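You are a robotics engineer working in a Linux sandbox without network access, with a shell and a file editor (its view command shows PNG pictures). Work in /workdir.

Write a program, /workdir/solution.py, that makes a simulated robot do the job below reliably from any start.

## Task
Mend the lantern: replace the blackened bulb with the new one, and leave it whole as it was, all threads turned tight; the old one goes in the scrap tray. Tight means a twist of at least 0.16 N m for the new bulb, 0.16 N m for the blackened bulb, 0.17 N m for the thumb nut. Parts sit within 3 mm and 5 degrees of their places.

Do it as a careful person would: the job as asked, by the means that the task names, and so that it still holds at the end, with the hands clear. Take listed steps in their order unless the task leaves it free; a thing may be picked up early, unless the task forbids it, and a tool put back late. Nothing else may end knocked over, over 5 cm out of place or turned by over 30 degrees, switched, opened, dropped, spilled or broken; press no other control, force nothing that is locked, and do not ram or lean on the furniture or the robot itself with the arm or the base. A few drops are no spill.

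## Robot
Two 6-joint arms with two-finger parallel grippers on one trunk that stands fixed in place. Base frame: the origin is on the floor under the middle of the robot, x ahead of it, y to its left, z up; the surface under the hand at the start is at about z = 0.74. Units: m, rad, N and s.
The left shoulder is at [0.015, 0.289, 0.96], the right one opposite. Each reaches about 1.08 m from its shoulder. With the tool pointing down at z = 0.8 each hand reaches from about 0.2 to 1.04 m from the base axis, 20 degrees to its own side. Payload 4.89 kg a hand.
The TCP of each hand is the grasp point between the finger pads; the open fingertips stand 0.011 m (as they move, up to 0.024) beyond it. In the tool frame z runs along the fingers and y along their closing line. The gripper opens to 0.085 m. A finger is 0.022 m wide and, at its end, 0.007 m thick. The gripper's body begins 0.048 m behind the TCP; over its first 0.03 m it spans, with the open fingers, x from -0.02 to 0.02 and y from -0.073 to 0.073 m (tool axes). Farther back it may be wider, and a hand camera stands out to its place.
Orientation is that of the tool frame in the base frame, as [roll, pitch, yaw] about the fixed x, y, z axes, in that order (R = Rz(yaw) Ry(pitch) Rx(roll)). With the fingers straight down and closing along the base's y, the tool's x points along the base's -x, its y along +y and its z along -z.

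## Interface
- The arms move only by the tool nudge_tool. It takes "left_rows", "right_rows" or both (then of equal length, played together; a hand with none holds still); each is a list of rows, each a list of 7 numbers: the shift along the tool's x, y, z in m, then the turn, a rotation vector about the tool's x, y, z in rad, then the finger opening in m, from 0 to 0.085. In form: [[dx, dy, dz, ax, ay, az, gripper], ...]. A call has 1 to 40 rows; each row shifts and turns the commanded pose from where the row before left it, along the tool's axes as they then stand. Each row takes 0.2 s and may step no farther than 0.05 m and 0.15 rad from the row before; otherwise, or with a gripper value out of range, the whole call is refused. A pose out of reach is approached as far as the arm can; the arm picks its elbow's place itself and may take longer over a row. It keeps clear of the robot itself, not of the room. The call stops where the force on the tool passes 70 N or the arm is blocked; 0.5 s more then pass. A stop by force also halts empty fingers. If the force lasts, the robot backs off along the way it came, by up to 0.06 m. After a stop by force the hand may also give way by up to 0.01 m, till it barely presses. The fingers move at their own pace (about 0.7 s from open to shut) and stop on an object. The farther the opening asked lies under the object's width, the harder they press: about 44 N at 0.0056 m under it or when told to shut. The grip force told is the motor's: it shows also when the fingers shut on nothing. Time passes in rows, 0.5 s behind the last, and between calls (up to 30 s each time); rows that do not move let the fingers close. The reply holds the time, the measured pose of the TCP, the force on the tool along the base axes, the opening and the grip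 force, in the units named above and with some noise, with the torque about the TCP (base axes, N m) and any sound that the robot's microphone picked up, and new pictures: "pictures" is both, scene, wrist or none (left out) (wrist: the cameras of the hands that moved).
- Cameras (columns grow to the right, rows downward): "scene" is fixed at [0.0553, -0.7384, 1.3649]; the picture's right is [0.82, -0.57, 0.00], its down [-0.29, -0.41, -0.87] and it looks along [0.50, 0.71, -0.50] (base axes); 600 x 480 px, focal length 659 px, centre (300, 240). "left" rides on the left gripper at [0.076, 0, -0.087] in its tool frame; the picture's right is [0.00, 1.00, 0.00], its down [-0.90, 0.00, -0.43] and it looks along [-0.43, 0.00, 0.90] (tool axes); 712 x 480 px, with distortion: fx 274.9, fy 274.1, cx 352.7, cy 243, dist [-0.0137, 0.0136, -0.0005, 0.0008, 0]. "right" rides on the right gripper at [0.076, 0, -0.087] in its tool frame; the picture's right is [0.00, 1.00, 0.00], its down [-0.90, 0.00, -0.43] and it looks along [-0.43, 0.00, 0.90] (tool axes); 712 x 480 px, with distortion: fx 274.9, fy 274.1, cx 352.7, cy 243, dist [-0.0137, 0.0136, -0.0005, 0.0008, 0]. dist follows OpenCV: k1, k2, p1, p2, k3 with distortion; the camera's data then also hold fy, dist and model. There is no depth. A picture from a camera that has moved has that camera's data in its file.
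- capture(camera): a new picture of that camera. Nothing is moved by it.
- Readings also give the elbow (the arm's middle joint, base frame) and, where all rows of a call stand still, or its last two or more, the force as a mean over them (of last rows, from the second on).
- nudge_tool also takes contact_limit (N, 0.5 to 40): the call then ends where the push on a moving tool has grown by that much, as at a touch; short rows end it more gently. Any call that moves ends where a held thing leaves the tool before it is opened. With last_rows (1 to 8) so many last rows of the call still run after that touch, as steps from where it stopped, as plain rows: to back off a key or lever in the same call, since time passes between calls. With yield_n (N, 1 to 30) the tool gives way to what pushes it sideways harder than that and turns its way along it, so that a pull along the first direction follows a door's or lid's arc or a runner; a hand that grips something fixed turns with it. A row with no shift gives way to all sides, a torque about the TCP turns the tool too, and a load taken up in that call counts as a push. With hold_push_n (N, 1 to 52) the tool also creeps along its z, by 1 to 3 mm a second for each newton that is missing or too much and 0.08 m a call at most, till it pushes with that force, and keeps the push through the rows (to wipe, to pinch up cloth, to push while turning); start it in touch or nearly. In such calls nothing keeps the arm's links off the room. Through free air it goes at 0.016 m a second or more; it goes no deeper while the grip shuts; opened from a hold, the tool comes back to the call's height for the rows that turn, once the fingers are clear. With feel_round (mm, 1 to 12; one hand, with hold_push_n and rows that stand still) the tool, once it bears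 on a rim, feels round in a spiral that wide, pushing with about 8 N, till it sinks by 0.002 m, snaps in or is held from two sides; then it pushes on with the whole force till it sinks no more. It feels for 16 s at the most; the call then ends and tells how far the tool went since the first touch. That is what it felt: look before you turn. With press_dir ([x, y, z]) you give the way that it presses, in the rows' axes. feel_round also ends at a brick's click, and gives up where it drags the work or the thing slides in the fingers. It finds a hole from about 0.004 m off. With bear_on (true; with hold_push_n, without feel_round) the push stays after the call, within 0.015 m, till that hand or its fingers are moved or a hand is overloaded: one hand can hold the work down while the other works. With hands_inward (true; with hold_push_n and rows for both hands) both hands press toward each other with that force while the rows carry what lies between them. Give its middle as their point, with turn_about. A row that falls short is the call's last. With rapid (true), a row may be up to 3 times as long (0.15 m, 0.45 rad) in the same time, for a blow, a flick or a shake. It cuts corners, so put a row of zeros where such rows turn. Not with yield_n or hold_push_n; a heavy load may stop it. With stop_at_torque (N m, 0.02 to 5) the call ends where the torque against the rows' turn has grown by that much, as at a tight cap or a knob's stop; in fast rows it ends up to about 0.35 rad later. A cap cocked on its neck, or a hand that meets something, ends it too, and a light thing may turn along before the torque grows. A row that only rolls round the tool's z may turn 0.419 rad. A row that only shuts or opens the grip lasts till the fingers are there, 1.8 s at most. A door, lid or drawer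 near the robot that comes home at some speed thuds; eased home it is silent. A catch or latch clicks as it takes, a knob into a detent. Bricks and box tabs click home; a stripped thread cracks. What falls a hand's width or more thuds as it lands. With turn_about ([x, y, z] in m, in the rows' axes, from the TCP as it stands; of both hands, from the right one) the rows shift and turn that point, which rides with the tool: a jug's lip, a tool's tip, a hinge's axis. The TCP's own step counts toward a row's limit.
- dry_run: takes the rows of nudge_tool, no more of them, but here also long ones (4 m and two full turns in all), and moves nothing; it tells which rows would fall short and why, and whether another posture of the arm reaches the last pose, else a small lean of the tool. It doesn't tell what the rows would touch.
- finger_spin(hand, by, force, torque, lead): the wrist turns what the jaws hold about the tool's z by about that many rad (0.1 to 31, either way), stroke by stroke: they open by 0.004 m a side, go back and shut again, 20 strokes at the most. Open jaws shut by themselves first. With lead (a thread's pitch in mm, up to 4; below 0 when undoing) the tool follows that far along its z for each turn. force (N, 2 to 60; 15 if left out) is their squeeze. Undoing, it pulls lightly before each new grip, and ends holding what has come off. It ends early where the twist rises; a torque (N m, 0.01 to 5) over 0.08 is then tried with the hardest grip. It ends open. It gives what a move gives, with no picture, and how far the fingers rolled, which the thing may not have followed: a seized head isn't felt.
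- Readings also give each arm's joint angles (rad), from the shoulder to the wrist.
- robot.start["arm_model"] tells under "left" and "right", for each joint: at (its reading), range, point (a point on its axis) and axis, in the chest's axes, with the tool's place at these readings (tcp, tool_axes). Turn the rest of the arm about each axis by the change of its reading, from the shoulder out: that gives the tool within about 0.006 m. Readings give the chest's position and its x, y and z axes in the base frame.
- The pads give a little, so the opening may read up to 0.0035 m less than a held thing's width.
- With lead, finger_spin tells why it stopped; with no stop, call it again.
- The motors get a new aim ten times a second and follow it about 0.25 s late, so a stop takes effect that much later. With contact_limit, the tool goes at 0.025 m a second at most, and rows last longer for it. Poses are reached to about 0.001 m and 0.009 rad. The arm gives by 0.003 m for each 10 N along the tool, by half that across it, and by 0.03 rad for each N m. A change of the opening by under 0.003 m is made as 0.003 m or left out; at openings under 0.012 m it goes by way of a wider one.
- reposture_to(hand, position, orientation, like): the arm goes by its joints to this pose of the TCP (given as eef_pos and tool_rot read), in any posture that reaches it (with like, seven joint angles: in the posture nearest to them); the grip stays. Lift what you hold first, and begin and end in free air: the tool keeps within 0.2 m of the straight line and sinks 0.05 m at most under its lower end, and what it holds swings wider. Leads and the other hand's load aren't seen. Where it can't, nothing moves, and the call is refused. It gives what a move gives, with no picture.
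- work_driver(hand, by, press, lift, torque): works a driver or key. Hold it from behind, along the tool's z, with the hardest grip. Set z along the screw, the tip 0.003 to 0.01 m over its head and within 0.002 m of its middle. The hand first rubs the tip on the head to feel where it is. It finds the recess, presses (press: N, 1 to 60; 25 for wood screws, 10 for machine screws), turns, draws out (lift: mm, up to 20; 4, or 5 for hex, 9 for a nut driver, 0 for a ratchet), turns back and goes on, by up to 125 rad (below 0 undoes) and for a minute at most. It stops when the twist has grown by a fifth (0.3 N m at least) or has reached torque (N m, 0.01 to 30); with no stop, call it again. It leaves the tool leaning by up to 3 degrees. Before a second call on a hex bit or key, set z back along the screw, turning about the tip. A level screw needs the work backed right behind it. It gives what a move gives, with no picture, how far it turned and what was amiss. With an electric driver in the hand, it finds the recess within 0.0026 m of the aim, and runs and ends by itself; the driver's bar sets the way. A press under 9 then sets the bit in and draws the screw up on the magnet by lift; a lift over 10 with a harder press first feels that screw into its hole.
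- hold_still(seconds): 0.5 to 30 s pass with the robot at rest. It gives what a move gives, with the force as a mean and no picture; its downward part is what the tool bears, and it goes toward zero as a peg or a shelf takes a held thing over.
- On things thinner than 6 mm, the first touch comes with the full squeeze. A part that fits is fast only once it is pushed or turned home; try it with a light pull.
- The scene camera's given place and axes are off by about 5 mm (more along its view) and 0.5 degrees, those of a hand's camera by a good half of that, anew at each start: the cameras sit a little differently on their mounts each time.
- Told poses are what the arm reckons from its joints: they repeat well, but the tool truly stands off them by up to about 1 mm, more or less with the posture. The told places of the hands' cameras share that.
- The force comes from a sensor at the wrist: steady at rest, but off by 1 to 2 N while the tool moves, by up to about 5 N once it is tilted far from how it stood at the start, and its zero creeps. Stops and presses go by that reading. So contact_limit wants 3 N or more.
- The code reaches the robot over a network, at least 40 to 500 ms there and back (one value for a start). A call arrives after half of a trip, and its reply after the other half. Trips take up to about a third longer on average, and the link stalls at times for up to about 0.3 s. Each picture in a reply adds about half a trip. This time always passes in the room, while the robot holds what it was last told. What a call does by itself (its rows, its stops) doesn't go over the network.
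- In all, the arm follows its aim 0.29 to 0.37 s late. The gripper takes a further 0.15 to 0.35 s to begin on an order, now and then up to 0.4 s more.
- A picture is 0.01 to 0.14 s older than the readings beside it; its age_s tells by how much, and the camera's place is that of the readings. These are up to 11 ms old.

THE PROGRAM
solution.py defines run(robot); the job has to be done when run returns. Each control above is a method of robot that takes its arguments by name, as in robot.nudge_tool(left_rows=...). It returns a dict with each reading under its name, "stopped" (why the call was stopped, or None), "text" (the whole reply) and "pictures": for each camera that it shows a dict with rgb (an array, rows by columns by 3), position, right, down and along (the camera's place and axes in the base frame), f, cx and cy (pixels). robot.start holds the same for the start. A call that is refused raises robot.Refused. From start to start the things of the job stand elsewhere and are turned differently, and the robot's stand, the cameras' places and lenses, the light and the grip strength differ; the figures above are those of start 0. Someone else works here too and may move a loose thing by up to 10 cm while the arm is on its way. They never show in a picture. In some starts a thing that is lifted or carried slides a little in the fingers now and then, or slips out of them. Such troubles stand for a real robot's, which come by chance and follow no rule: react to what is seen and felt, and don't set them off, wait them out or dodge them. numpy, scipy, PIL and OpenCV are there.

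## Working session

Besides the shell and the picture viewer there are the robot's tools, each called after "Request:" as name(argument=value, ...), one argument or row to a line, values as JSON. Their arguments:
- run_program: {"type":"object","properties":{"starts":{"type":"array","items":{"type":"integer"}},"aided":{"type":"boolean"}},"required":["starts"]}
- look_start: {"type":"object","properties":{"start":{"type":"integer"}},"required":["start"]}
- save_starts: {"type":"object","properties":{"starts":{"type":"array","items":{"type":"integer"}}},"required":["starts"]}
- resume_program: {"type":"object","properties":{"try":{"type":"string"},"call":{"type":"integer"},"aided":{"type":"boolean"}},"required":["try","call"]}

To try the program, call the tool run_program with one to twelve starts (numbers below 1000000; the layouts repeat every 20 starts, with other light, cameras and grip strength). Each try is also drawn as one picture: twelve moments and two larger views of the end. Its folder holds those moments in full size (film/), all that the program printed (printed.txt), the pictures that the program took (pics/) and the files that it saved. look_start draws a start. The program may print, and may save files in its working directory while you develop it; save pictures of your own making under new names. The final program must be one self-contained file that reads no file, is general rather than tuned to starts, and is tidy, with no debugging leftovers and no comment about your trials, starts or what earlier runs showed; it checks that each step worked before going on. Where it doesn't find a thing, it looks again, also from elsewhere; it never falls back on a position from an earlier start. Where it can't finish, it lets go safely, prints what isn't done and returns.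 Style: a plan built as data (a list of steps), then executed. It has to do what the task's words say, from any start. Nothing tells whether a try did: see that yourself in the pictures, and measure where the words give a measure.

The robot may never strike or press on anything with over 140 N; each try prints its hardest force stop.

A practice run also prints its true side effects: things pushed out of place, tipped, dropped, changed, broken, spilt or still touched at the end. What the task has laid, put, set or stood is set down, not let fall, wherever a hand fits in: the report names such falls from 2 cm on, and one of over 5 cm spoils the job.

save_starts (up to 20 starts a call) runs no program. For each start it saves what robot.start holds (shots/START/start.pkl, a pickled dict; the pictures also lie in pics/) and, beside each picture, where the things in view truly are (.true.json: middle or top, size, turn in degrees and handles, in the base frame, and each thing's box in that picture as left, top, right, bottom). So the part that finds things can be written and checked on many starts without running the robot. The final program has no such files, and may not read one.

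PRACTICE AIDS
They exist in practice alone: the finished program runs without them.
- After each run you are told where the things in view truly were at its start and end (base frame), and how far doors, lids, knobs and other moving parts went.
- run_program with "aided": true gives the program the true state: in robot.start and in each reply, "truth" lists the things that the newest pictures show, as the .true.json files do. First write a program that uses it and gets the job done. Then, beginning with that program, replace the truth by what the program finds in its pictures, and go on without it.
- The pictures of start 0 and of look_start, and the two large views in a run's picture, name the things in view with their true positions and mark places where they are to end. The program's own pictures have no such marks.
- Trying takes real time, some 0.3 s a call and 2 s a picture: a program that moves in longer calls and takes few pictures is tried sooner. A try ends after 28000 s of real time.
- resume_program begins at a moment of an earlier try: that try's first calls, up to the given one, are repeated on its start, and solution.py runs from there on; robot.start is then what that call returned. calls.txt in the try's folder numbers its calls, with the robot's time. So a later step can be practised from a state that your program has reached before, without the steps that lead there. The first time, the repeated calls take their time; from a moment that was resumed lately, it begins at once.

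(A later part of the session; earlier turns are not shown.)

View /workdir/dev/v.png

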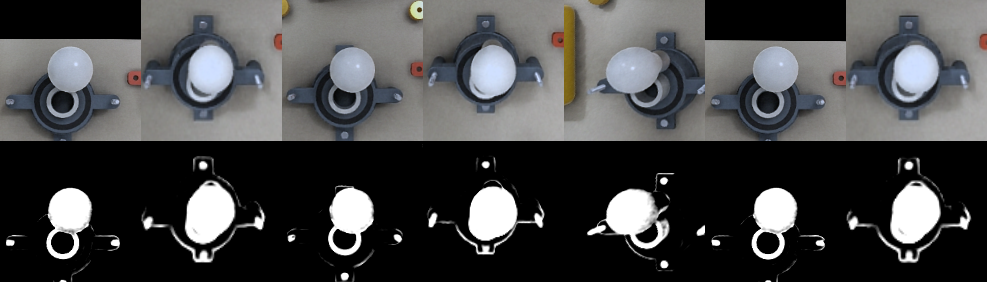

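```bash
cd /workdir; ls; wc -l src/*.py; cat dev/build.sh
```

```text
dev
pics
runs
shots
solution.py
src
start0
   93 src/a_head.py
  509 src/b_see.py
  174 src/c_move.py
  133 src/d_thread.py
  166 src/e_layout.py
  520 src/f_job.py
 1595 total
#!/bin/bash
cd /workdir
if [ "$1" = dev ]; then cat src/[a-z]_*.py dev/rec.py $2 > solution.py
else cat src/[a-z]_*.py | grep -v '#dev$' > solution.py; fi
python -c "import ast;ast.parse(open('solution.py').read())" && wc -l solution.py
```

```bash
cd /workdir; cat src/a_head.py src/b_see.py
```

```text
"""Mend the lantern: nuts off, cage off, change the bulb, cage on, nuts on.

One arm does the whole job and sees with its own hand camera. All lengths are in
metres, angles in radians, and places in the robot's base frame.
"""
import itertools
import math
from dataclasses import dataclass

import cv2
import numpy as np
from scipy import ndimage
from scipy.optimize import least_squares
from scipy.spatial.transform import Rotation

# Sizes of the things.
BENCH = 0.74
NUT_RADIUS, NUT_BORE, NUT_HEAD, NUT_HEIGHT = 0.012, 0.0033, 0.0085, 0.014
KNOB_RADIUS = 0.011
CAGE_HEIGHT, EAR_THICKNESS, EAR_REACH = 0.108, 0.005, 0.062
GLOBE_RADIUS, GLOBE_OVER_FOOT = 0.0225, 0.0515

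# Heights on the whole lantern.
CAGE_SEAT = BENCH + 0.030
NUT_TOP = CAGE_SEAT + EAR_THICKNESS + NUT_HEIGHT
KNOB_TOP = CAGE_SEAT + CAGE_HEIGHT
SOCKET_TOP = CAGE_SEAT + 0.02
GLOBE_IN_SOCKET = CAGE_SEAT + GLOBE_OVER_FOOT
TRAY_FLOOR, TRAY_RIM, HOLDER_TOP = BENCH + 0.004, BENCH + 0.034, BENCH + 0.02

# Each colour's shades: log(R/G) and log(B/G) against the bench's, their spreads, and the least brightness.
COLOURS = {
    "bench": [(0.0, 0.0, 0.05, 0.07, 0.40)],
    "tape": [(0.04, -0.32, 0.06, 0.32, 0.50)],
    "red": [(0.86, -0.35, 0.35, 0.45, 0.08), (0.45, -0.02, 0.20, 0.17, 0.45)],
    "brass": [(0.20, -0.78, 0.17, 0.36, 0.12), (0.05, -0.40, 0.15, 0.30, 1.35)],
    "yellow": [(0.17, -1.45, 0.17, 0.50, 0.20), (0.20, -2.80, 0.25, 1.20, 0.20)],
    "white": [(-0.07, 0.11, 0.06, 0.08, 0.55)],
    "dark": [(0.06, 0.06, 0.16, 0.18, 0.05)],
}
# Channel mixes that show one colour and hide its neighbours; they place an edge without bias.
MIXES = {"red": (1.0, -1.0, 0.0), "brass": (-0.28, 1.63, -1.35), "white": (-1.0, 0.0, 1.0),
         "light": (0.5, 0.5, 0.0), "dark": (-0.5, -0.5, 0.0)}

UP = np.array([0.0, 0.0, 1.0])


@dataclass(frozen=True)
class Shape:
    """How a round part looks and lies."""
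    colour: str
    outline: tuple  # pairs of height over its foot and radius
    rests: tuple    # the tilts, in degrees, at which it lies still
    waist: float    # the height on its axis at which it is taken when it has fallen over
    radius: float   # at the waist


BULB_OUTLINE = ((0.0, 0.006), (0.004, 0.0125), (0.022, 0.0135)) + tuple(
    (GLOBE_OVER_FOOT + GLOBE_RADIUS * math.sin(angle), GLOBE_RADIUS * math.cos(angle))
    for angle in np.radians([-40, -15, 10, 35, 60, 88]))
NUT = Shape("brass", ((0.0, 0.006), (0.0055, 0.006), (0.0055, NUT_RADIUS), (NUT_HEIGHT, NUT_RADIUS)),
            (0, 36, 90, 180), NUT_HEIGHT - NUT_HEAD / 2, NUT_RADIUS)
CAGE = Shape("red", ((0.0, 0.039), (0.005, 0.039), (0.005, 0.034), (0.068, 0.034), (0.086, 0.024),
                     (0.093, KNOB_RADIUS), (CAGE_HEIGHT, KNOB_RADIUS)), (0, 25, 95), 0.042, 0.034)
NEW_BULB = Shape("white", BULB_OUTLINE, (0, 77, 180), GLOBE_OVER_FOOT, GLOBE_RADIUS)
OLD_BULB = Shape("dark", BULB_OUTLINE, (0, 77, 180), GLOBE_OVER_FOOT, GLOBE_RADIUS)


class Trouble(Exception):
    """A step did not work out."""


def at(place, z):
    """The point at height z over a place."""
    return np.array([place[0], place[1], z], float)


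def heading(angle):
    return np.array([math.cos(angle), math.sin(angle), 0.0])


def apart(a, b):
    """Distance between two places, seen from above."""
    return math.hypot(a[0] - b[0], a[1] - b[1])


def wrap(angle, period=2 * math.pi):
    return (angle + period / 2) % period - period / 2


def across(left, right):
    """The yaw at which the fingers close along the line between two places."""
    return math.atan2(right[0] - left[0], left[1] - right[1])

# ---------------------------------------------------------------- seeing

def bench_colour(rgb):
    """The commonest warm, bright colour in the part of a survey that shows the front of the bench."""
    height, width = rgb.shape[:2]
    middle = rgb[height // 5:height // 2, width // 4:width * 3 // 4]
    pixels = cv2.blur(middle.astype(np.float32), (5, 5))[::3, ::3].reshape(-1, 3) + 1
    tint = np.log(pixels[:, [0, 2]] / pixels[:, [1]])
    warmth = tint[:, 0] - tint[:, 1]
    weights = np.clip((warmth - 0.08) / 0.1, 0, 1) * (warmth < 0.45) * (tint[:, 0] > -0.03) * pixels[:, 1] ** 2
    counts, r, b = np.histogram2d(*tint.T, bins=100, range=[[-0.5, 0.5], [-0.5, 0.5]], weights=weights + 1e-6)
    i, j = np.unravel_index(ndimage.gaussian_filter(counts, 1.5).argmax(), counts.shape)
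    near = np.hypot(tint[:, 0] - r[i] - 0.005, tint[:, 1] - b[j] - 0.005) < 0.035
    return np.average(pixels, axis=0, weights=near * weights + 1e-6)


class Camera:
    """A hand camera: its told seat on the tool, the error of that seat, and the bench's colour in it."""

    def __init__(self, picture, tool_position, tool_axes):
        self.seat = (picture["position"] - tool_position) @ tool_axes
        self.axes = np.array([picture[axis] for axis in ("right", "down", "along")]) @ tool_axes
        self.error = np.zeros(6)
        self.bench_colour = None


class View:
    """A picture, with the geometry to go between its pixels and the room."""

    def __init__(self, picture, camera, tool_position, tool_axes):
        self.picture, self.camera = picture, camera
        self.tool_position, self.tool_axes = tool_position, tool_axes
        if camera.bench_colour is None:
            camera.bench_colour = bench_colour(picture["rgb"])
        self.rgb = (picture["rgb"] / camera.bench_colour).astype(np.float32)
        self._shades = {}

    def pose(self, error=None):
        """The camera's place, and its axes as rows."""
        error = self.camera.error if error is None else error
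        axes = Rotation.from_rotvec(error[3:]).as_matrix() @ self.camera.axes @ self.tool_axes.T
        return self.tool_position + self.tool_axes @ (self.camera.seat + error[:3]), axes

    @property
    def eye(self):
        return self.pose()[0]

    def project(self, points, error=None):
        eye, axes = self.pose(error)
        local = (np.asarray(points) - eye) @ axes.T
        depth = np.maximum(local[..., 2], 1e-3)
        x, y = np.clip(local[..., 0] / depth, -2, 2), np.clip(local[..., 1] / depth, -2, 2)
        k1, k2, p1, p2, k3 = self.picture.get("dist", np.zeros(5))
        rr = x * x + y * y
        gain = 1 + rr * (k1 + rr * (k2 + rr * k3))
        u = x * gain + 2 * p1 * x * y + p2 * (rr + 2 * x * x)
        v = y * gain + p1 * (rr + 2 * y * y) + 2 * p2 * x * y
        f = self.picture["f"]
        return np.stack([f * u + self.picture["cx"], self.picture.get("fy", f) * v + self.picture["cy"]], -1)

    def shows(self, point, radius):
        """Whether a level disc lies wholly in the picture."""
        pixels = self.project(grid(point, radius, radius))
        return bool(((pixels > 2) & (pixels < np.array(self.rgb.shape[1::-1]) - 3)).all())

    def slide(self, point, z):
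        """Where the line of sight through a point passes the height z."""
        eye = self.eye
        return eye + (point - eye) * (z - eye[2]) / (point[..., 2:] - eye[2])

    def colour(self, name):
        """How well each pixel fits a named colour, from 0 to 1."""
        if name not in self._shades:
            red, green, blue = cv2.split(cv2.GaussianBlur(self.rgb, (0, 0), 0.9) + 0.01)
            fit = self.glare() if name == "brass" else 0 * green
            for r, b, r_spread, b_spread, least in COLOURS[name]:
                off = ((np.log(red / green) - r) / r_spread) ** 2 + ((np.log(blue / green) - b) / b_spread) ** 2
                fit = np.maximum(fit, np.clip(1.5 - off, 0, 1) * np.clip(4 * green / least - 3, 0, 1))
            self._shades[name] = fit * np.clip((0.62 - green) / 0.15, 0, 1) if name == "dark" else fit
        return self._shades[name]

    def bare_bench(self):
        return np.maximum(self.colour("bench"), self.colour("tape"))

    def past_edge(self):
        """One in the pixels that lie past the bench's front edge, in a picture taken at yaw zero."""
        rows = np.maximum.accumulate(self.bare_bench().mean(1) > 0.15)
        return np.outer(rows, np.ones(self.rgb.shape[1])).astype(np.float32)

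    def shade_of(self, shape):
        """How well each pixel fits a part; the floor in front of the bench has the bulbs' colours too."""
        return self.colour(shape.colour) * (self.past_edge() if shape.outline is BULB_OUTLINE else 1)

    def mix(self, name):
        mixed = self.rgb @ np.array(MIXES[name], np.float32)
        return np.maximum(mixed, self.glare()) if name == "brass" else mixed

    def glare(self):
        """Where a lamp's mirror image has washed out the colour, as it does on brass."""
        brightest = min(255.0, 1.55 * float(self.camera.bench_colour[:2].mean()))
        return np.clip((self.picture["rgb"][..., :2].mean(2, dtype=np.float32) / brightest - 0.86) / 0.09, 0, 1)

    def sample(self, image, points):
        """The image's values where a two-dimensional array of points shows; zero out of view."""
        pixels = self.project(points).astype(np.float32)
        return cv2.remap(image.astype(np.float32), pixels[..., 0], pixels[..., 1], cv2.INTER_LINEAR)


def grid(centre, half, step):
    """A level square of points."""
    ticks = np.arange(-half, half + step / 2, step)
    x, y = np.meshgrid(ticks, ticks, indexing="ij")
    return np.stack([x, y, 0 * x], -1) + centre


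def ring_mean(image, inner, outer):
    """The mean over a ring round each cell; radii in cells."""
    ticks = np.arange(-math.ceil(outer), math.ceil(outer) + 1)
    distance = np.hypot(*np.meshgrid(ticks, ticks))
    kernel = ((distance >= inner) & (distance <= outer)).astype(np.float32)
    return cv2.filter2D(image, -1, kernel / kernel.sum(), borderType=cv2.BORDER_CONSTANT)


def triangulate(views, points):
    """The point nearest to the lines of sight through points found in several views."""
    rays = [(point - view.eye) / np.linalg.norm(point - view.eye) for view, point in zip(views, points)]
    flatten = [np.eye(3) - np.outer(ray, ray) for ray in rays]
    return np.linalg.solve(sum(flatten), sum(matrix @ view.eye for matrix, view in zip(flatten, views)))


def find_discs(view, shape, radius, centre, half, least):
    """Round patches of a part's colour and a given size on the level of centre, as (score, point), best first."""
    step = radius / 8
    points = grid(centre, half + 2 * radius, step)
    patch = view.sample(view.shade_of(shape), points)
    score = ring_mean(patch, 2.5, 7) - ring_mean(patch, 11, 15)
    score = cv2.GaussianBlur(score, (0, 0), 1.0)
    peaks = (score == ndimage.maximum_filter(score, 13)) & (score > least)
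    found = [(float(s), p) for s, p in zip(score[peaks], points[peaks]) if apart(p, centre) < half * 1.42]
    return sorted(found, key=lambda item: -item[0])


def fit_rim(view, colour, centre, radius, depth=0.0, axes=None, use=None, sign=1, reach=0.004):
    """Fit a circle to a coloured thing's outline and return its middle, radius and the share that fits.

    The circle lies level, or along the two given axes. With a depth it is the top of a cylinder
    whose side wall shows too. use(directions) picks the parts of the rim to go by; sign -1 fits a hole.
    """
    axes = np.eye(3)[:2] if axes is None else np.asarray(axes)
    normal = np.cross(axes[0], axes[1])
    angles = np.linspace(0, 2 * math.pi, 72, endpoint=False)
    flat = np.stack([np.cos(angles), np.sin(angles)], 1)
    if use is not None:
        flat = flat[use(flat @ axes)]
    outward, eye = flat @ axes, view.eye
    design = np.column_stack([flat, np.ones(len(flat))])
    fine = view.mix(colour)
    coarse = view.colour(colour) if colour in COLOURS else fine
    centre, share = np.array(centre, float), 0.0
    pixel = max(0.0005, np.linalg.norm(centre - eye) / view.picture["f"])
    passes = (coarse, reach), (coarse, max(reach / 2, 2 * pixel)), (fine, 2.2 * pixel), (fine, 1.8 * pixel)
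    for image, span in passes:
        rim = centre + radius * outward
        if depth:
            lower = rim - depth * normal - eye
            lower = eye + lower * ((centre - eye) @ normal) / (lower @ normal)[:, None]
            rim = np.where((((lower - rim) * outward).sum(1) > 0)[:, None], lower, rim)
        steps = np.linspace(-span - 2 * pixel, span + 2 * pixel, 81)
        pitch = steps[1] - steps[0]
        profiles = view.sample(image, rim[:, None] + steps[None, :, None] * outward[:, None])
        fall = -sign * ndimage.gaussian_filter1d(profiles, 0.7 * pixel / pitch, axis=1, order=1, mode="nearest")
        fall[:, abs(steps) > span] = 0
        offsets, strength = steps[fall.argmax(1)], fall.max(1)
        valid = (strength > 0.25 * np.percentile(strength, 75)) & (abs(offsets) < span - pitch)
        weights, shift = valid.astype(float), np.zeros(3)
        for tolerance in np.geomspace(2 * span, max(1.2 * pixel, span / 3), 6):
            weighted = design.T * weights
            shift = np.linalg.solve(weighted @ design + np.diag([0.1, 0.1, 0.5]), weighted @ offsets)
            weights = valid * np.clip(1 - ((offsets - design @ shift) / tolerance) ** 2, 0, 1) ** 2
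        centre, radius, share = centre + shift[:2] @ axes, radius + shift[2], float(np.mean(weights > 0.2))
    return centre, radius, share


def find_nut(view, guess, half=0.012):
    """The middle of the top of the nut nearest to a guess, or None."""
    found = find_discs(view, NUT, NUT_RADIUS, guess, half, least=0.5)
    for _, point in sorted(found, key=lambda item: apart(item[1], guess)):
        sight = point - view.eye
        point = point + at(sight, 0) * NUT_HEAD / 2 / abs(sight[2])
        top, radius, share = fit_rim(view, "brass", point, NUT_RADIUS, depth=NUT_HEAD)
        if share > 0.5 and abs(radius - NUT_RADIUS) < 0.0015 and view.shows(top, radius):
            return top
    return None


def darkest_mouth(view, guess, half):
    """The point near a guess that looks most like the dark mouth of a nut's bore, and how clearly."""
    points = grid(guess, half + NUT_RADIUS, 0.0004)
    light = view.sample(view.mix("light"), points)
    face = ring_mean(light, 11, 20)
    uneven = np.sqrt(np.maximum(ring_mean(light ** 2, 11, 20) - face ** 2, 0))
    score = (face - ring_mean(light, 0, 7) - uneven) / (face + 0.05)
    score[np.linalg.norm(points - guess, axis=-1) > half] = -1
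    return points.reshape(-1, 3)[score.argmax()], score.max()


def find_bore(view, guess, half=0.006):
    """The middle of a loose nut's top, told by the mouth of its bore, or None."""
    mouth, contrast = darkest_mouth(view, guess, half)
    mouth, radius, share = fit_rim(view, "light", mouth, NUT_BORE, sign=-1, reach=0.0012)
    return mouth if contrast > 0.12 and share > 0.6 and abs(radius - NUT_BORE) < 0.0007 else None


def find_knob(view, guess, half=0.012):
    """The middle of the top of the cage's knob, seen from nearly straight above, or None."""
    for _, point in find_discs(view, CAGE, KNOB_RADIUS, guess, half, least=0.4):
        top, radius, share = fit_rim(view, "red", point, KNOB_RADIUS, depth=0.012)
        if share > 0.4 and abs(radius - KNOB_RADIUS) < 0.002:
< truncated lines 313-323 >
... NUT_RADIUS, at(centre, NUT_TOP), half, least=0.45)[:12]
    best, best_score = None, 0.0
    for score_a, a in discs:
        for score_b, b in discs:
            if a[1] <= b[1] or abs(apart(a, b) - 2 * EAR_REACH) > 0.007:
                continue
            middle = (a + b) / 2
            knob = view.sample(view.colour("red"), grid(at(middle, KNOB_TOP - 0.003), 0.005, 0.001)).mean()
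            flanks = [grid(at(middle + (nut - middle) * 1.55, BENCH), 0.03, 0.003) for nut in (a, b)]
            on_bench = max(view.sample(view.colour("bench"), flank).mean() for flank in flanks)
            score = score_a * score_b * knob * min(1.0, 4 * on_bench)
            if score > max(best_score, 0.15):
                best, best_score = [a, b], score
    return best


def calibrate(camera, sightings, points):
    """Find the mount's error and the true places of fixed points from their pixels in many views.

    sightings are (view, name, pixel); points maps each name to a first guess at its known height.
    Returns the better points and the typical misfit in pixels.
    """
    names = list(points)
    first = np.array([points[name] for name in names])

    def misfit(values):
        error, shifts = values[:6], values[6:].reshape(-1, 3)
        pixels = [view.project(first[names.index(name)] + shifts[names.index(name)], error) - pixel
                  for view, name, pixel in sightings]
        return np.concatenate([np.ravel(pixels) / 0.3, error[:3] / 0.004, error[3:] / 0.008, shifts[:, 2] / 0.0003])

    start = np.concatenate([camera.error, np.zeros(3 * len(names))])
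    result = least_squares(misfit, start, loss="soft_l1", f_scale=1.5, x_scale=0.001)
    camera.error = result.x[:6]
    better = {name: at(point, points[name][2]) for name, point in zip(names, first + result.x[6:].reshape(-1, 3))}
    return better, 0.3 * float(np.sqrt(np.mean(result.fun[:2 * len(sightings)] ** 2)))


def find_ear_holes(view, middle, z, half):
    """The two holes of the cage's ears near a place, or None."""
    step = 0.0005
    points = grid(at(middle, z), EAR_REACH + half + 0.01, step)
    patch = view.sample(view.mix("red"), points)
    ring = ring_mean(patch, 9, 13)
    score = (ring - ring_mean(patch, 0, 6)) / (abs(ring) + 0.03)
    score *= ring_mean(view.sample(view.colour("red"), points), 10, 13) > 0.75
    peaks = (score == ndimage.maximum_filter(score, 15)) & (score > 0.35)
    holes = sorted(zip(score[peaks], points[peaks]), key=lambda item: -item[0])[:40]
    pairs = [(score_a + score_b, a, b) for i, (score_a, a) in enumerate(holes) for score_b, b in holes[:i]
             if abs(apart(a, b) - 2 * EAR_REACH) < 0.008 and apart((a + b) / 2, middle) < half]
    if not pairs:
        return None
    _, a, b = max(pairs, key=lambda item: item[0])
    return [fit_rim(view, "red", hole, 0.0031, sign=-1, reach=0.0016)[0] for hole in (a, b)]


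def fit_globe(view, colour, guess):
    """The middle of a bulb's globe, its distance taken from its apparent size, or None."""
    sight = (guess - view.eye) / np.linalg.norm(guess - view.eye)
    sideways = np.cross(sight, view.pose()[1][1])
    sideways /= np.linalg.norm(sideways)
    neck = sight * sight[2] - UP
    centre, radius, share = fit_rim(view, colour, guess, GLOBE_RADIUS, axes=[sideways, np.cross(sight, sideways)],
                                    use=lambda outward: outward @ neck < 0.4, reach=0.007)
    if share < 0.4 or abs(radius - GLOBE_RADIUS) > 0.005:
        return None
    ray = centre - view.eye
    return view.eye + ray * GLOBE_RADIUS / radius * math.hypot(1, radius / np.linalg.norm(ray))


def trace_held_globe(view, guess):
    """The middle of a globe between the fingers, by those arcs of its outline that the pads do not shade."""
    red, green, blue = cv2.split(np.log(cv2.GaussianBlur(view.rgb, (0, 0), 0.9) + 0.05))
    image = np.dstack([green, 5 * (blue - red)])
    angles = np.radians(np.concatenate([np.arange(26, 58, 2), np.arange(124, 156, 2), np.arange(222, 320, 3)]))
    best = np.array(guess, float)
    for span in (0.01, 0.0012):
        ticks = np.linspace(-span, span, 41)
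        centres = best + np.stack(np.meshgrid(ticks, 0.0, ticks), -1).reshape(-1, 3) @ view.tool_axes.T
        rays = centres - view.eye
        distance = np.linalg.norm(rays, axis=1, keepdims=True)
        sideways = np.cross(rays, view.pose()[1][1])
        sideways /= np.linalg.norm(sideways, axis=1, keepdims=True)
        upward = np.cross(rays / distance, sideways)
        outward = sideways[:, None] * np.cos(angles)[:, None] + upward[:, None] * np.sin(angles)[:, None]
        radius = (GLOBE_RADIUS / np.sqrt(1 - (GLOBE_RADIUS / distance) ** 2))[..., None]
        inside, outside = (view.sample(image, centres[:, None] + outward * (radius + gap)) for gap in (-0.0006, 0.0006))
        best = centres[np.sqrt(np.linalg.norm(inside - outside, axis=-1)).mean(1).argmax()]
    return best


def find_dark_globe(view, guess, half, avoid=()):
    """Where the blackened globe shows on the level of a guess, or None; its sharp outline tells it from shadows."""
    step = 0.001
    points = grid(guess, half + 2 * GLOBE_RADIUS, step)
    light = view.sample(view.mix("light"), points)
    slope = np.array(np.gradient(cv2.GaussianBlur(np.log(light + 0.03), (0, 0), 1)))
    slope /= np.hypot(*slope) + 0.015
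    cells, outline = np.mgrid[-31:32, -31:32], 0.0
    for radius in GLOBE_RADIUS / step * np.arange(0.93, 1.3, 0.07):
        ring = abs(np.hypot(*cells) - radius) < 1
        outward = (cells * ring / radius / ring.sum()).astype(np.float32)
        outline = np.maximum(outline, sum(cv2.filter2D(part, -1, way) for part, way in zip(slope, outward)))
    dark = ring_mean(view.sample(view.shade_of(OLD_BULB), points), 0, 0.7 * GLOBE_RADIUS / step)
    score = outline * (dark > 0.6) * (abs(points - guess).max(-1) < half)
    for other in avoid:
        score *= np.linalg.norm(points - view.slide(other, guess[2]), axis=-1) > 0.02
    note("dark globe", float(score.max()))  #dev
    return points.reshape(-1, 3)[score.argmax()] if score.max() > 0.45 else None


def find_tray(view, guess, half):
    """The middle of the yellow tray's floor, or None."""
    step = 0.002
    points = grid(at(guess, TRAY_RIM), half + 0.1, step)
    yellow = ndimage.binary_closing(view.sample(view.colour("yellow"), points) > 0.4, iterations=2)
    labels, count = ndimage.label(ndimage.binary_opening(ndimage.binary_fill_holes(yellow), iterations=2))
    if not count:
        return None
    cells = np.argwhere(labels == 1 + np.bincount(labels.ravel())[1:].argmax())
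    middle, sides, _ = cv2.minAreaRect(cells.astype(np.float32))
    note("tray", sorted(round(side * step, 3) for side in sides))  #dev
    if min(sides) * step < 0.07:
        return None
    return at(points[0, 0] + at(middle, 0) * step, TRAY_FLOOR)


@dataclass
class Pose:
    """How a part lies: its waist, the height that it rests on, its tilt, and the heading that its top leans to."""
    waist: np.ndarray
    floor: float
    tilt: float
    heading: float
    free: bool = False  # whether it has bare bench all round it


def rings_of(shape, tilt, turn=0.0):
    """Rings of points round a tilted part, from its waist."""
    angles = np.linspace(0, 2 * math.pi, 24, endpoint=False)
    rings = [np.stack([radius * np.cos(angles), radius * np.sin(angles), 0 * angles + height - shape.waist], 1)
             for height, radius in shape.outline]
    return np.array(rings) @ Rotation.from_euler("yz", [tilt, turn]).as_matrix().T


def silhouette(view, rings, middle, step, half):
    """What a part hides of the level of middle, on a grid of 2 * half + 1 cells a side."""
    cells = ((view.slide(rings, middle[2]) - middle)[..., 1::-1] / step + half) * 3 + 1
    image = np.zeros((6 * half + 3, 6 * half + 3), np.float32)
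    for pair in zip(cells, cells[1:]):
        cv2.fillConvexPoly(image, cv2.convexHull(np.rint(np.concatenate(pair)).astype(np.int32)), 1.0)
    return cv2.resize(image, (2 * half + 1, 2 * half + 1), interpolation=cv2.INTER_AREA)


def fit_pose(views, shape, guess, floor, turns=72):
    """The resting pose near a guess whose silhouettes fit best, and for each view how well, from 0 to 1."""
    size = shape.outline[-1][0] / 2 + shape.radius
    step, half, reach = size / 32, 40, 24
    poses = [(math.radians(tilt), turn) for tilt in shape.rests
             for turn in np.linspace(-math.pi, math.pi, turns if tilt % 180 else 1, endpoint=False)]
    middle = at(guess, floor + shape.radius)
    for _ in range(2):
        points = grid(middle, (half + reach) * step, step)
        patches = [view.sample(view.shade_of(shape), points) for view in views]
        patches = [np.maximum(patch, ndimage.binary_fill_holes(ndimage.binary_closing(patch > 0.4)))
                   for patch in patches]
        candidates = []
        for tilt, turn in poses:
            rings = rings_of(shape, tilt, turn)
            waist = at(middle, floor - rings[..., 2].min())
            shades = [silhouette(view, waist + rings, middle, step, half) for view in views]
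            gain = sum(cv2.matchTemplate(2 * patch - 1, shade, cv2.TM_CCORR) for patch, shade in zip(patches, shades))
            cell = np.array(np.unravel_index(gain.argmax(), gain.shape))
            pose = Pose(waist + at(cell - reach, 0) * step, floor, tilt, turn)
            candidates.append((gain.max(), pose, shades, cell))
        _, pose, shades, (i, j) = max(candidates, key=lambda candidate: candidate[0])
        middle = pose.waist
    fits = []
    for patch, shade in zip(patches, shades):
        patch = patch[i:i + 2 * half + 1, j:j + 2 * half + 1]
        border = ndimage.binary_dilation(shade > 0, iterations=6) & (shade == 0)
        fits.append((patch * shade).sum() / shade.sum() - patch[border].mean())
    return pose, np.array(fits)


def find_part(view, shape, guess, half, avoid=()):
    """The waist of the part nearest to a guess, leaving aside what hides the points to avoid, or None."""
    middle = at(guess, BENCH + shape.radius)
    if shape is OLD_BULB:
        return find_dark_globe(view, middle, half, avoid)
    discs = find_discs(view, shape, shape.radius * 1.1, middle, half, least=0.2)[:12]
    for _, point in sorted(discs, key=lambda item: apart(item[1], guess)):
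        pose, fits = fit_pose([view], shape, point, BENCH, turns=12)
        if fits[0] > 0.65 and all(apart(pose.waist, view.slide(other, pose.waist[2])) > 0.02 for other in avoid):
            return pose.waist
    return None


def read_pose(views, shape, guess):
    """How a part lies, from views all round it, the first from straight above; None where they disagree."""
    if shape is OLD_BULB:
        return read_dark_bulb(views, guess)
    around = views[0].sample(views[0].colour("yellow"), grid(at(guess, TRAY_FLOOR), 2 * shape.radius, 0.002))
    floors = (TRAY_FLOOR,) if around.mean() > 0.4 else (BENCH,) if shape is CAGE else (BENCH, HOLDER_TOP, CAGE_SEAT)
    pose, fits = max((fit_pose(views, shape, guess, floor) for floor in floors), key=lambda fit: fit[1].sum())
    clear = [view for view, fit in zip(views, fits) if fit > 0.85 * np.median(fits)]
    if len(clear) < 3:
        return None
    pose, fits = fit_pose(clear, shape, pose.waist, pose.floor)
    note("pose", pose.waist * 1000, pose.floor, round(math.degrees(pose.tilt)), round(math.degrees(pose.heading)), fits)  #dev
    if fits.min() < 0.55:
        return None
    if shape is NUT and pose.tilt < 1:
        pose = read_lean(views[0], pose.waist, pose.floor)
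    pose.free = lies_free(views[0], shape, pose.waist)
    return pose


def read_dark_bulb(views, guess):
    """The blackened bulb's pose: its globe's height tells whether it lies, and its bright cap which way."""
    sightings = [(view, find_dark_globe(view, guess, 0.05)) for view in views]
    sightings = [(view, point) for view, point in sightings if point is not None]
    for chosen in (sightings, *itertools.combinations(sightings, 3)) if len(sightings) > 2 else ():
        globe = triangulate(*zip(*chosen))
        misses = [apart(view.slide(point, globe[2]), globe) for view, point in chosen]
        note("dark bulb", globe * 1000, np.round(misses, 3))  #dev
        if globe[2] > BENCH + 0.01 and max(misses) < 0.007:
            break
    else:
        return None
    if globe[2] > BENCH + 0.04:
        return Pose(globe, globe[2] - GLOBE_OVER_FOOT, 0.0, 0.0)
    tilt, turns = math.radians(OLD_BULB.rests[1]), np.linspace(-math.pi, math.pi, 72, endpoint=False)
    rings = np.array([globe + rings_of(OLD_BULB, tilt, turn).mean(1) for turn in turns])
    caps, necks = (np.linspace(rings[:, first], rings[:, first + 1], 9, axis=1) for first in (1, 2))
    fit = sum(view.sample(view.colour("white"), caps) + view.sample(view.colour("dark"), necks) for view in views)
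    turn = turns[ndimage.gaussian_filter1d(fit.mean(1), 3, mode="wrap").argmax()]
    return Pose(globe, globe[2] - GLOBE_RADIUS, tilt, turn)


def read_lean(view, guess, floor):
    """The pose of a nut that looks upright from above: where it leans on its rim, its bore is off the middle."""
    top = fit_rim(view, "brass", at(guess, floor + NUT_HEIGHT), NUT_RADIUS, depth=NUT_HEAD)[0]
    off = darkest_mouth(view, top, 0.0048)[0] - top
    note("bore off", off * 1000)  #dev
    tilt = math.radians(NUT.rests[1]) if np.linalg.norm(off) > 0.0016 else 0.0
    return Pose(at(top, floor + NUT.waist), floor, tilt, math.atan2(off[1], off[0]))


def lies_free(view, shape, place):
    """Whether there is bare bench all round a standing part that is seen from above."""
    inner = 1.4 * shape.radius
    points = grid(at(place, BENCH), inner + 0.014, 0.001)
    out = np.linalg.norm((points - place)[..., :2], axis=-1)
    share = np.mean(view.sample(view.bare_bench(), points)[(out > inner) & (out < inner + 0.014)] > 0.3)
    note("free", share)  #dev
    return share > (0.6 if shape is CAGE else 0.9)


class BenchMap:
    """How far each place of the bench is from anything that is not bare bench, and a cost for lying near its edge."""
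    STEP, HALF = 0.004, 0.32

    def __init__(self, view, centre):
        self.points = grid(at(centre, BENCH), self.HALF, self.STEP)
        bare = view.sample(view.bare_bench(), self.points) > 0.3
        taken = ndimage.binary_opening(~bare, np.ones((2, 2)))
        self.room = ndimage.distance_transform_edt(np.pad(~taken, 1))[1:-1, 1:-1] * self.STEP
        inland = np.cumsum(view.sample(view.past_edge(), self.points), axis=0) * self.STEP
        self.brink = 0.2 * np.maximum(0.11 - inland, 0)

    def distance(self, place):
        return np.linalg.norm(self.points[..., :2] - np.asarray(place)[:2], axis=-1)

    def reserve(self, place, radius):
        self.room = np.minimum(self.room, self.distance(place) - radius)

    def room_at(self, places):
        cells = np.moveaxis(np.atleast_2d(places) - self.points[0, 0], -1, 0)[:2] / self.STEP
        return ndimage.map_coordinates(self.room, cells, order=1)
```

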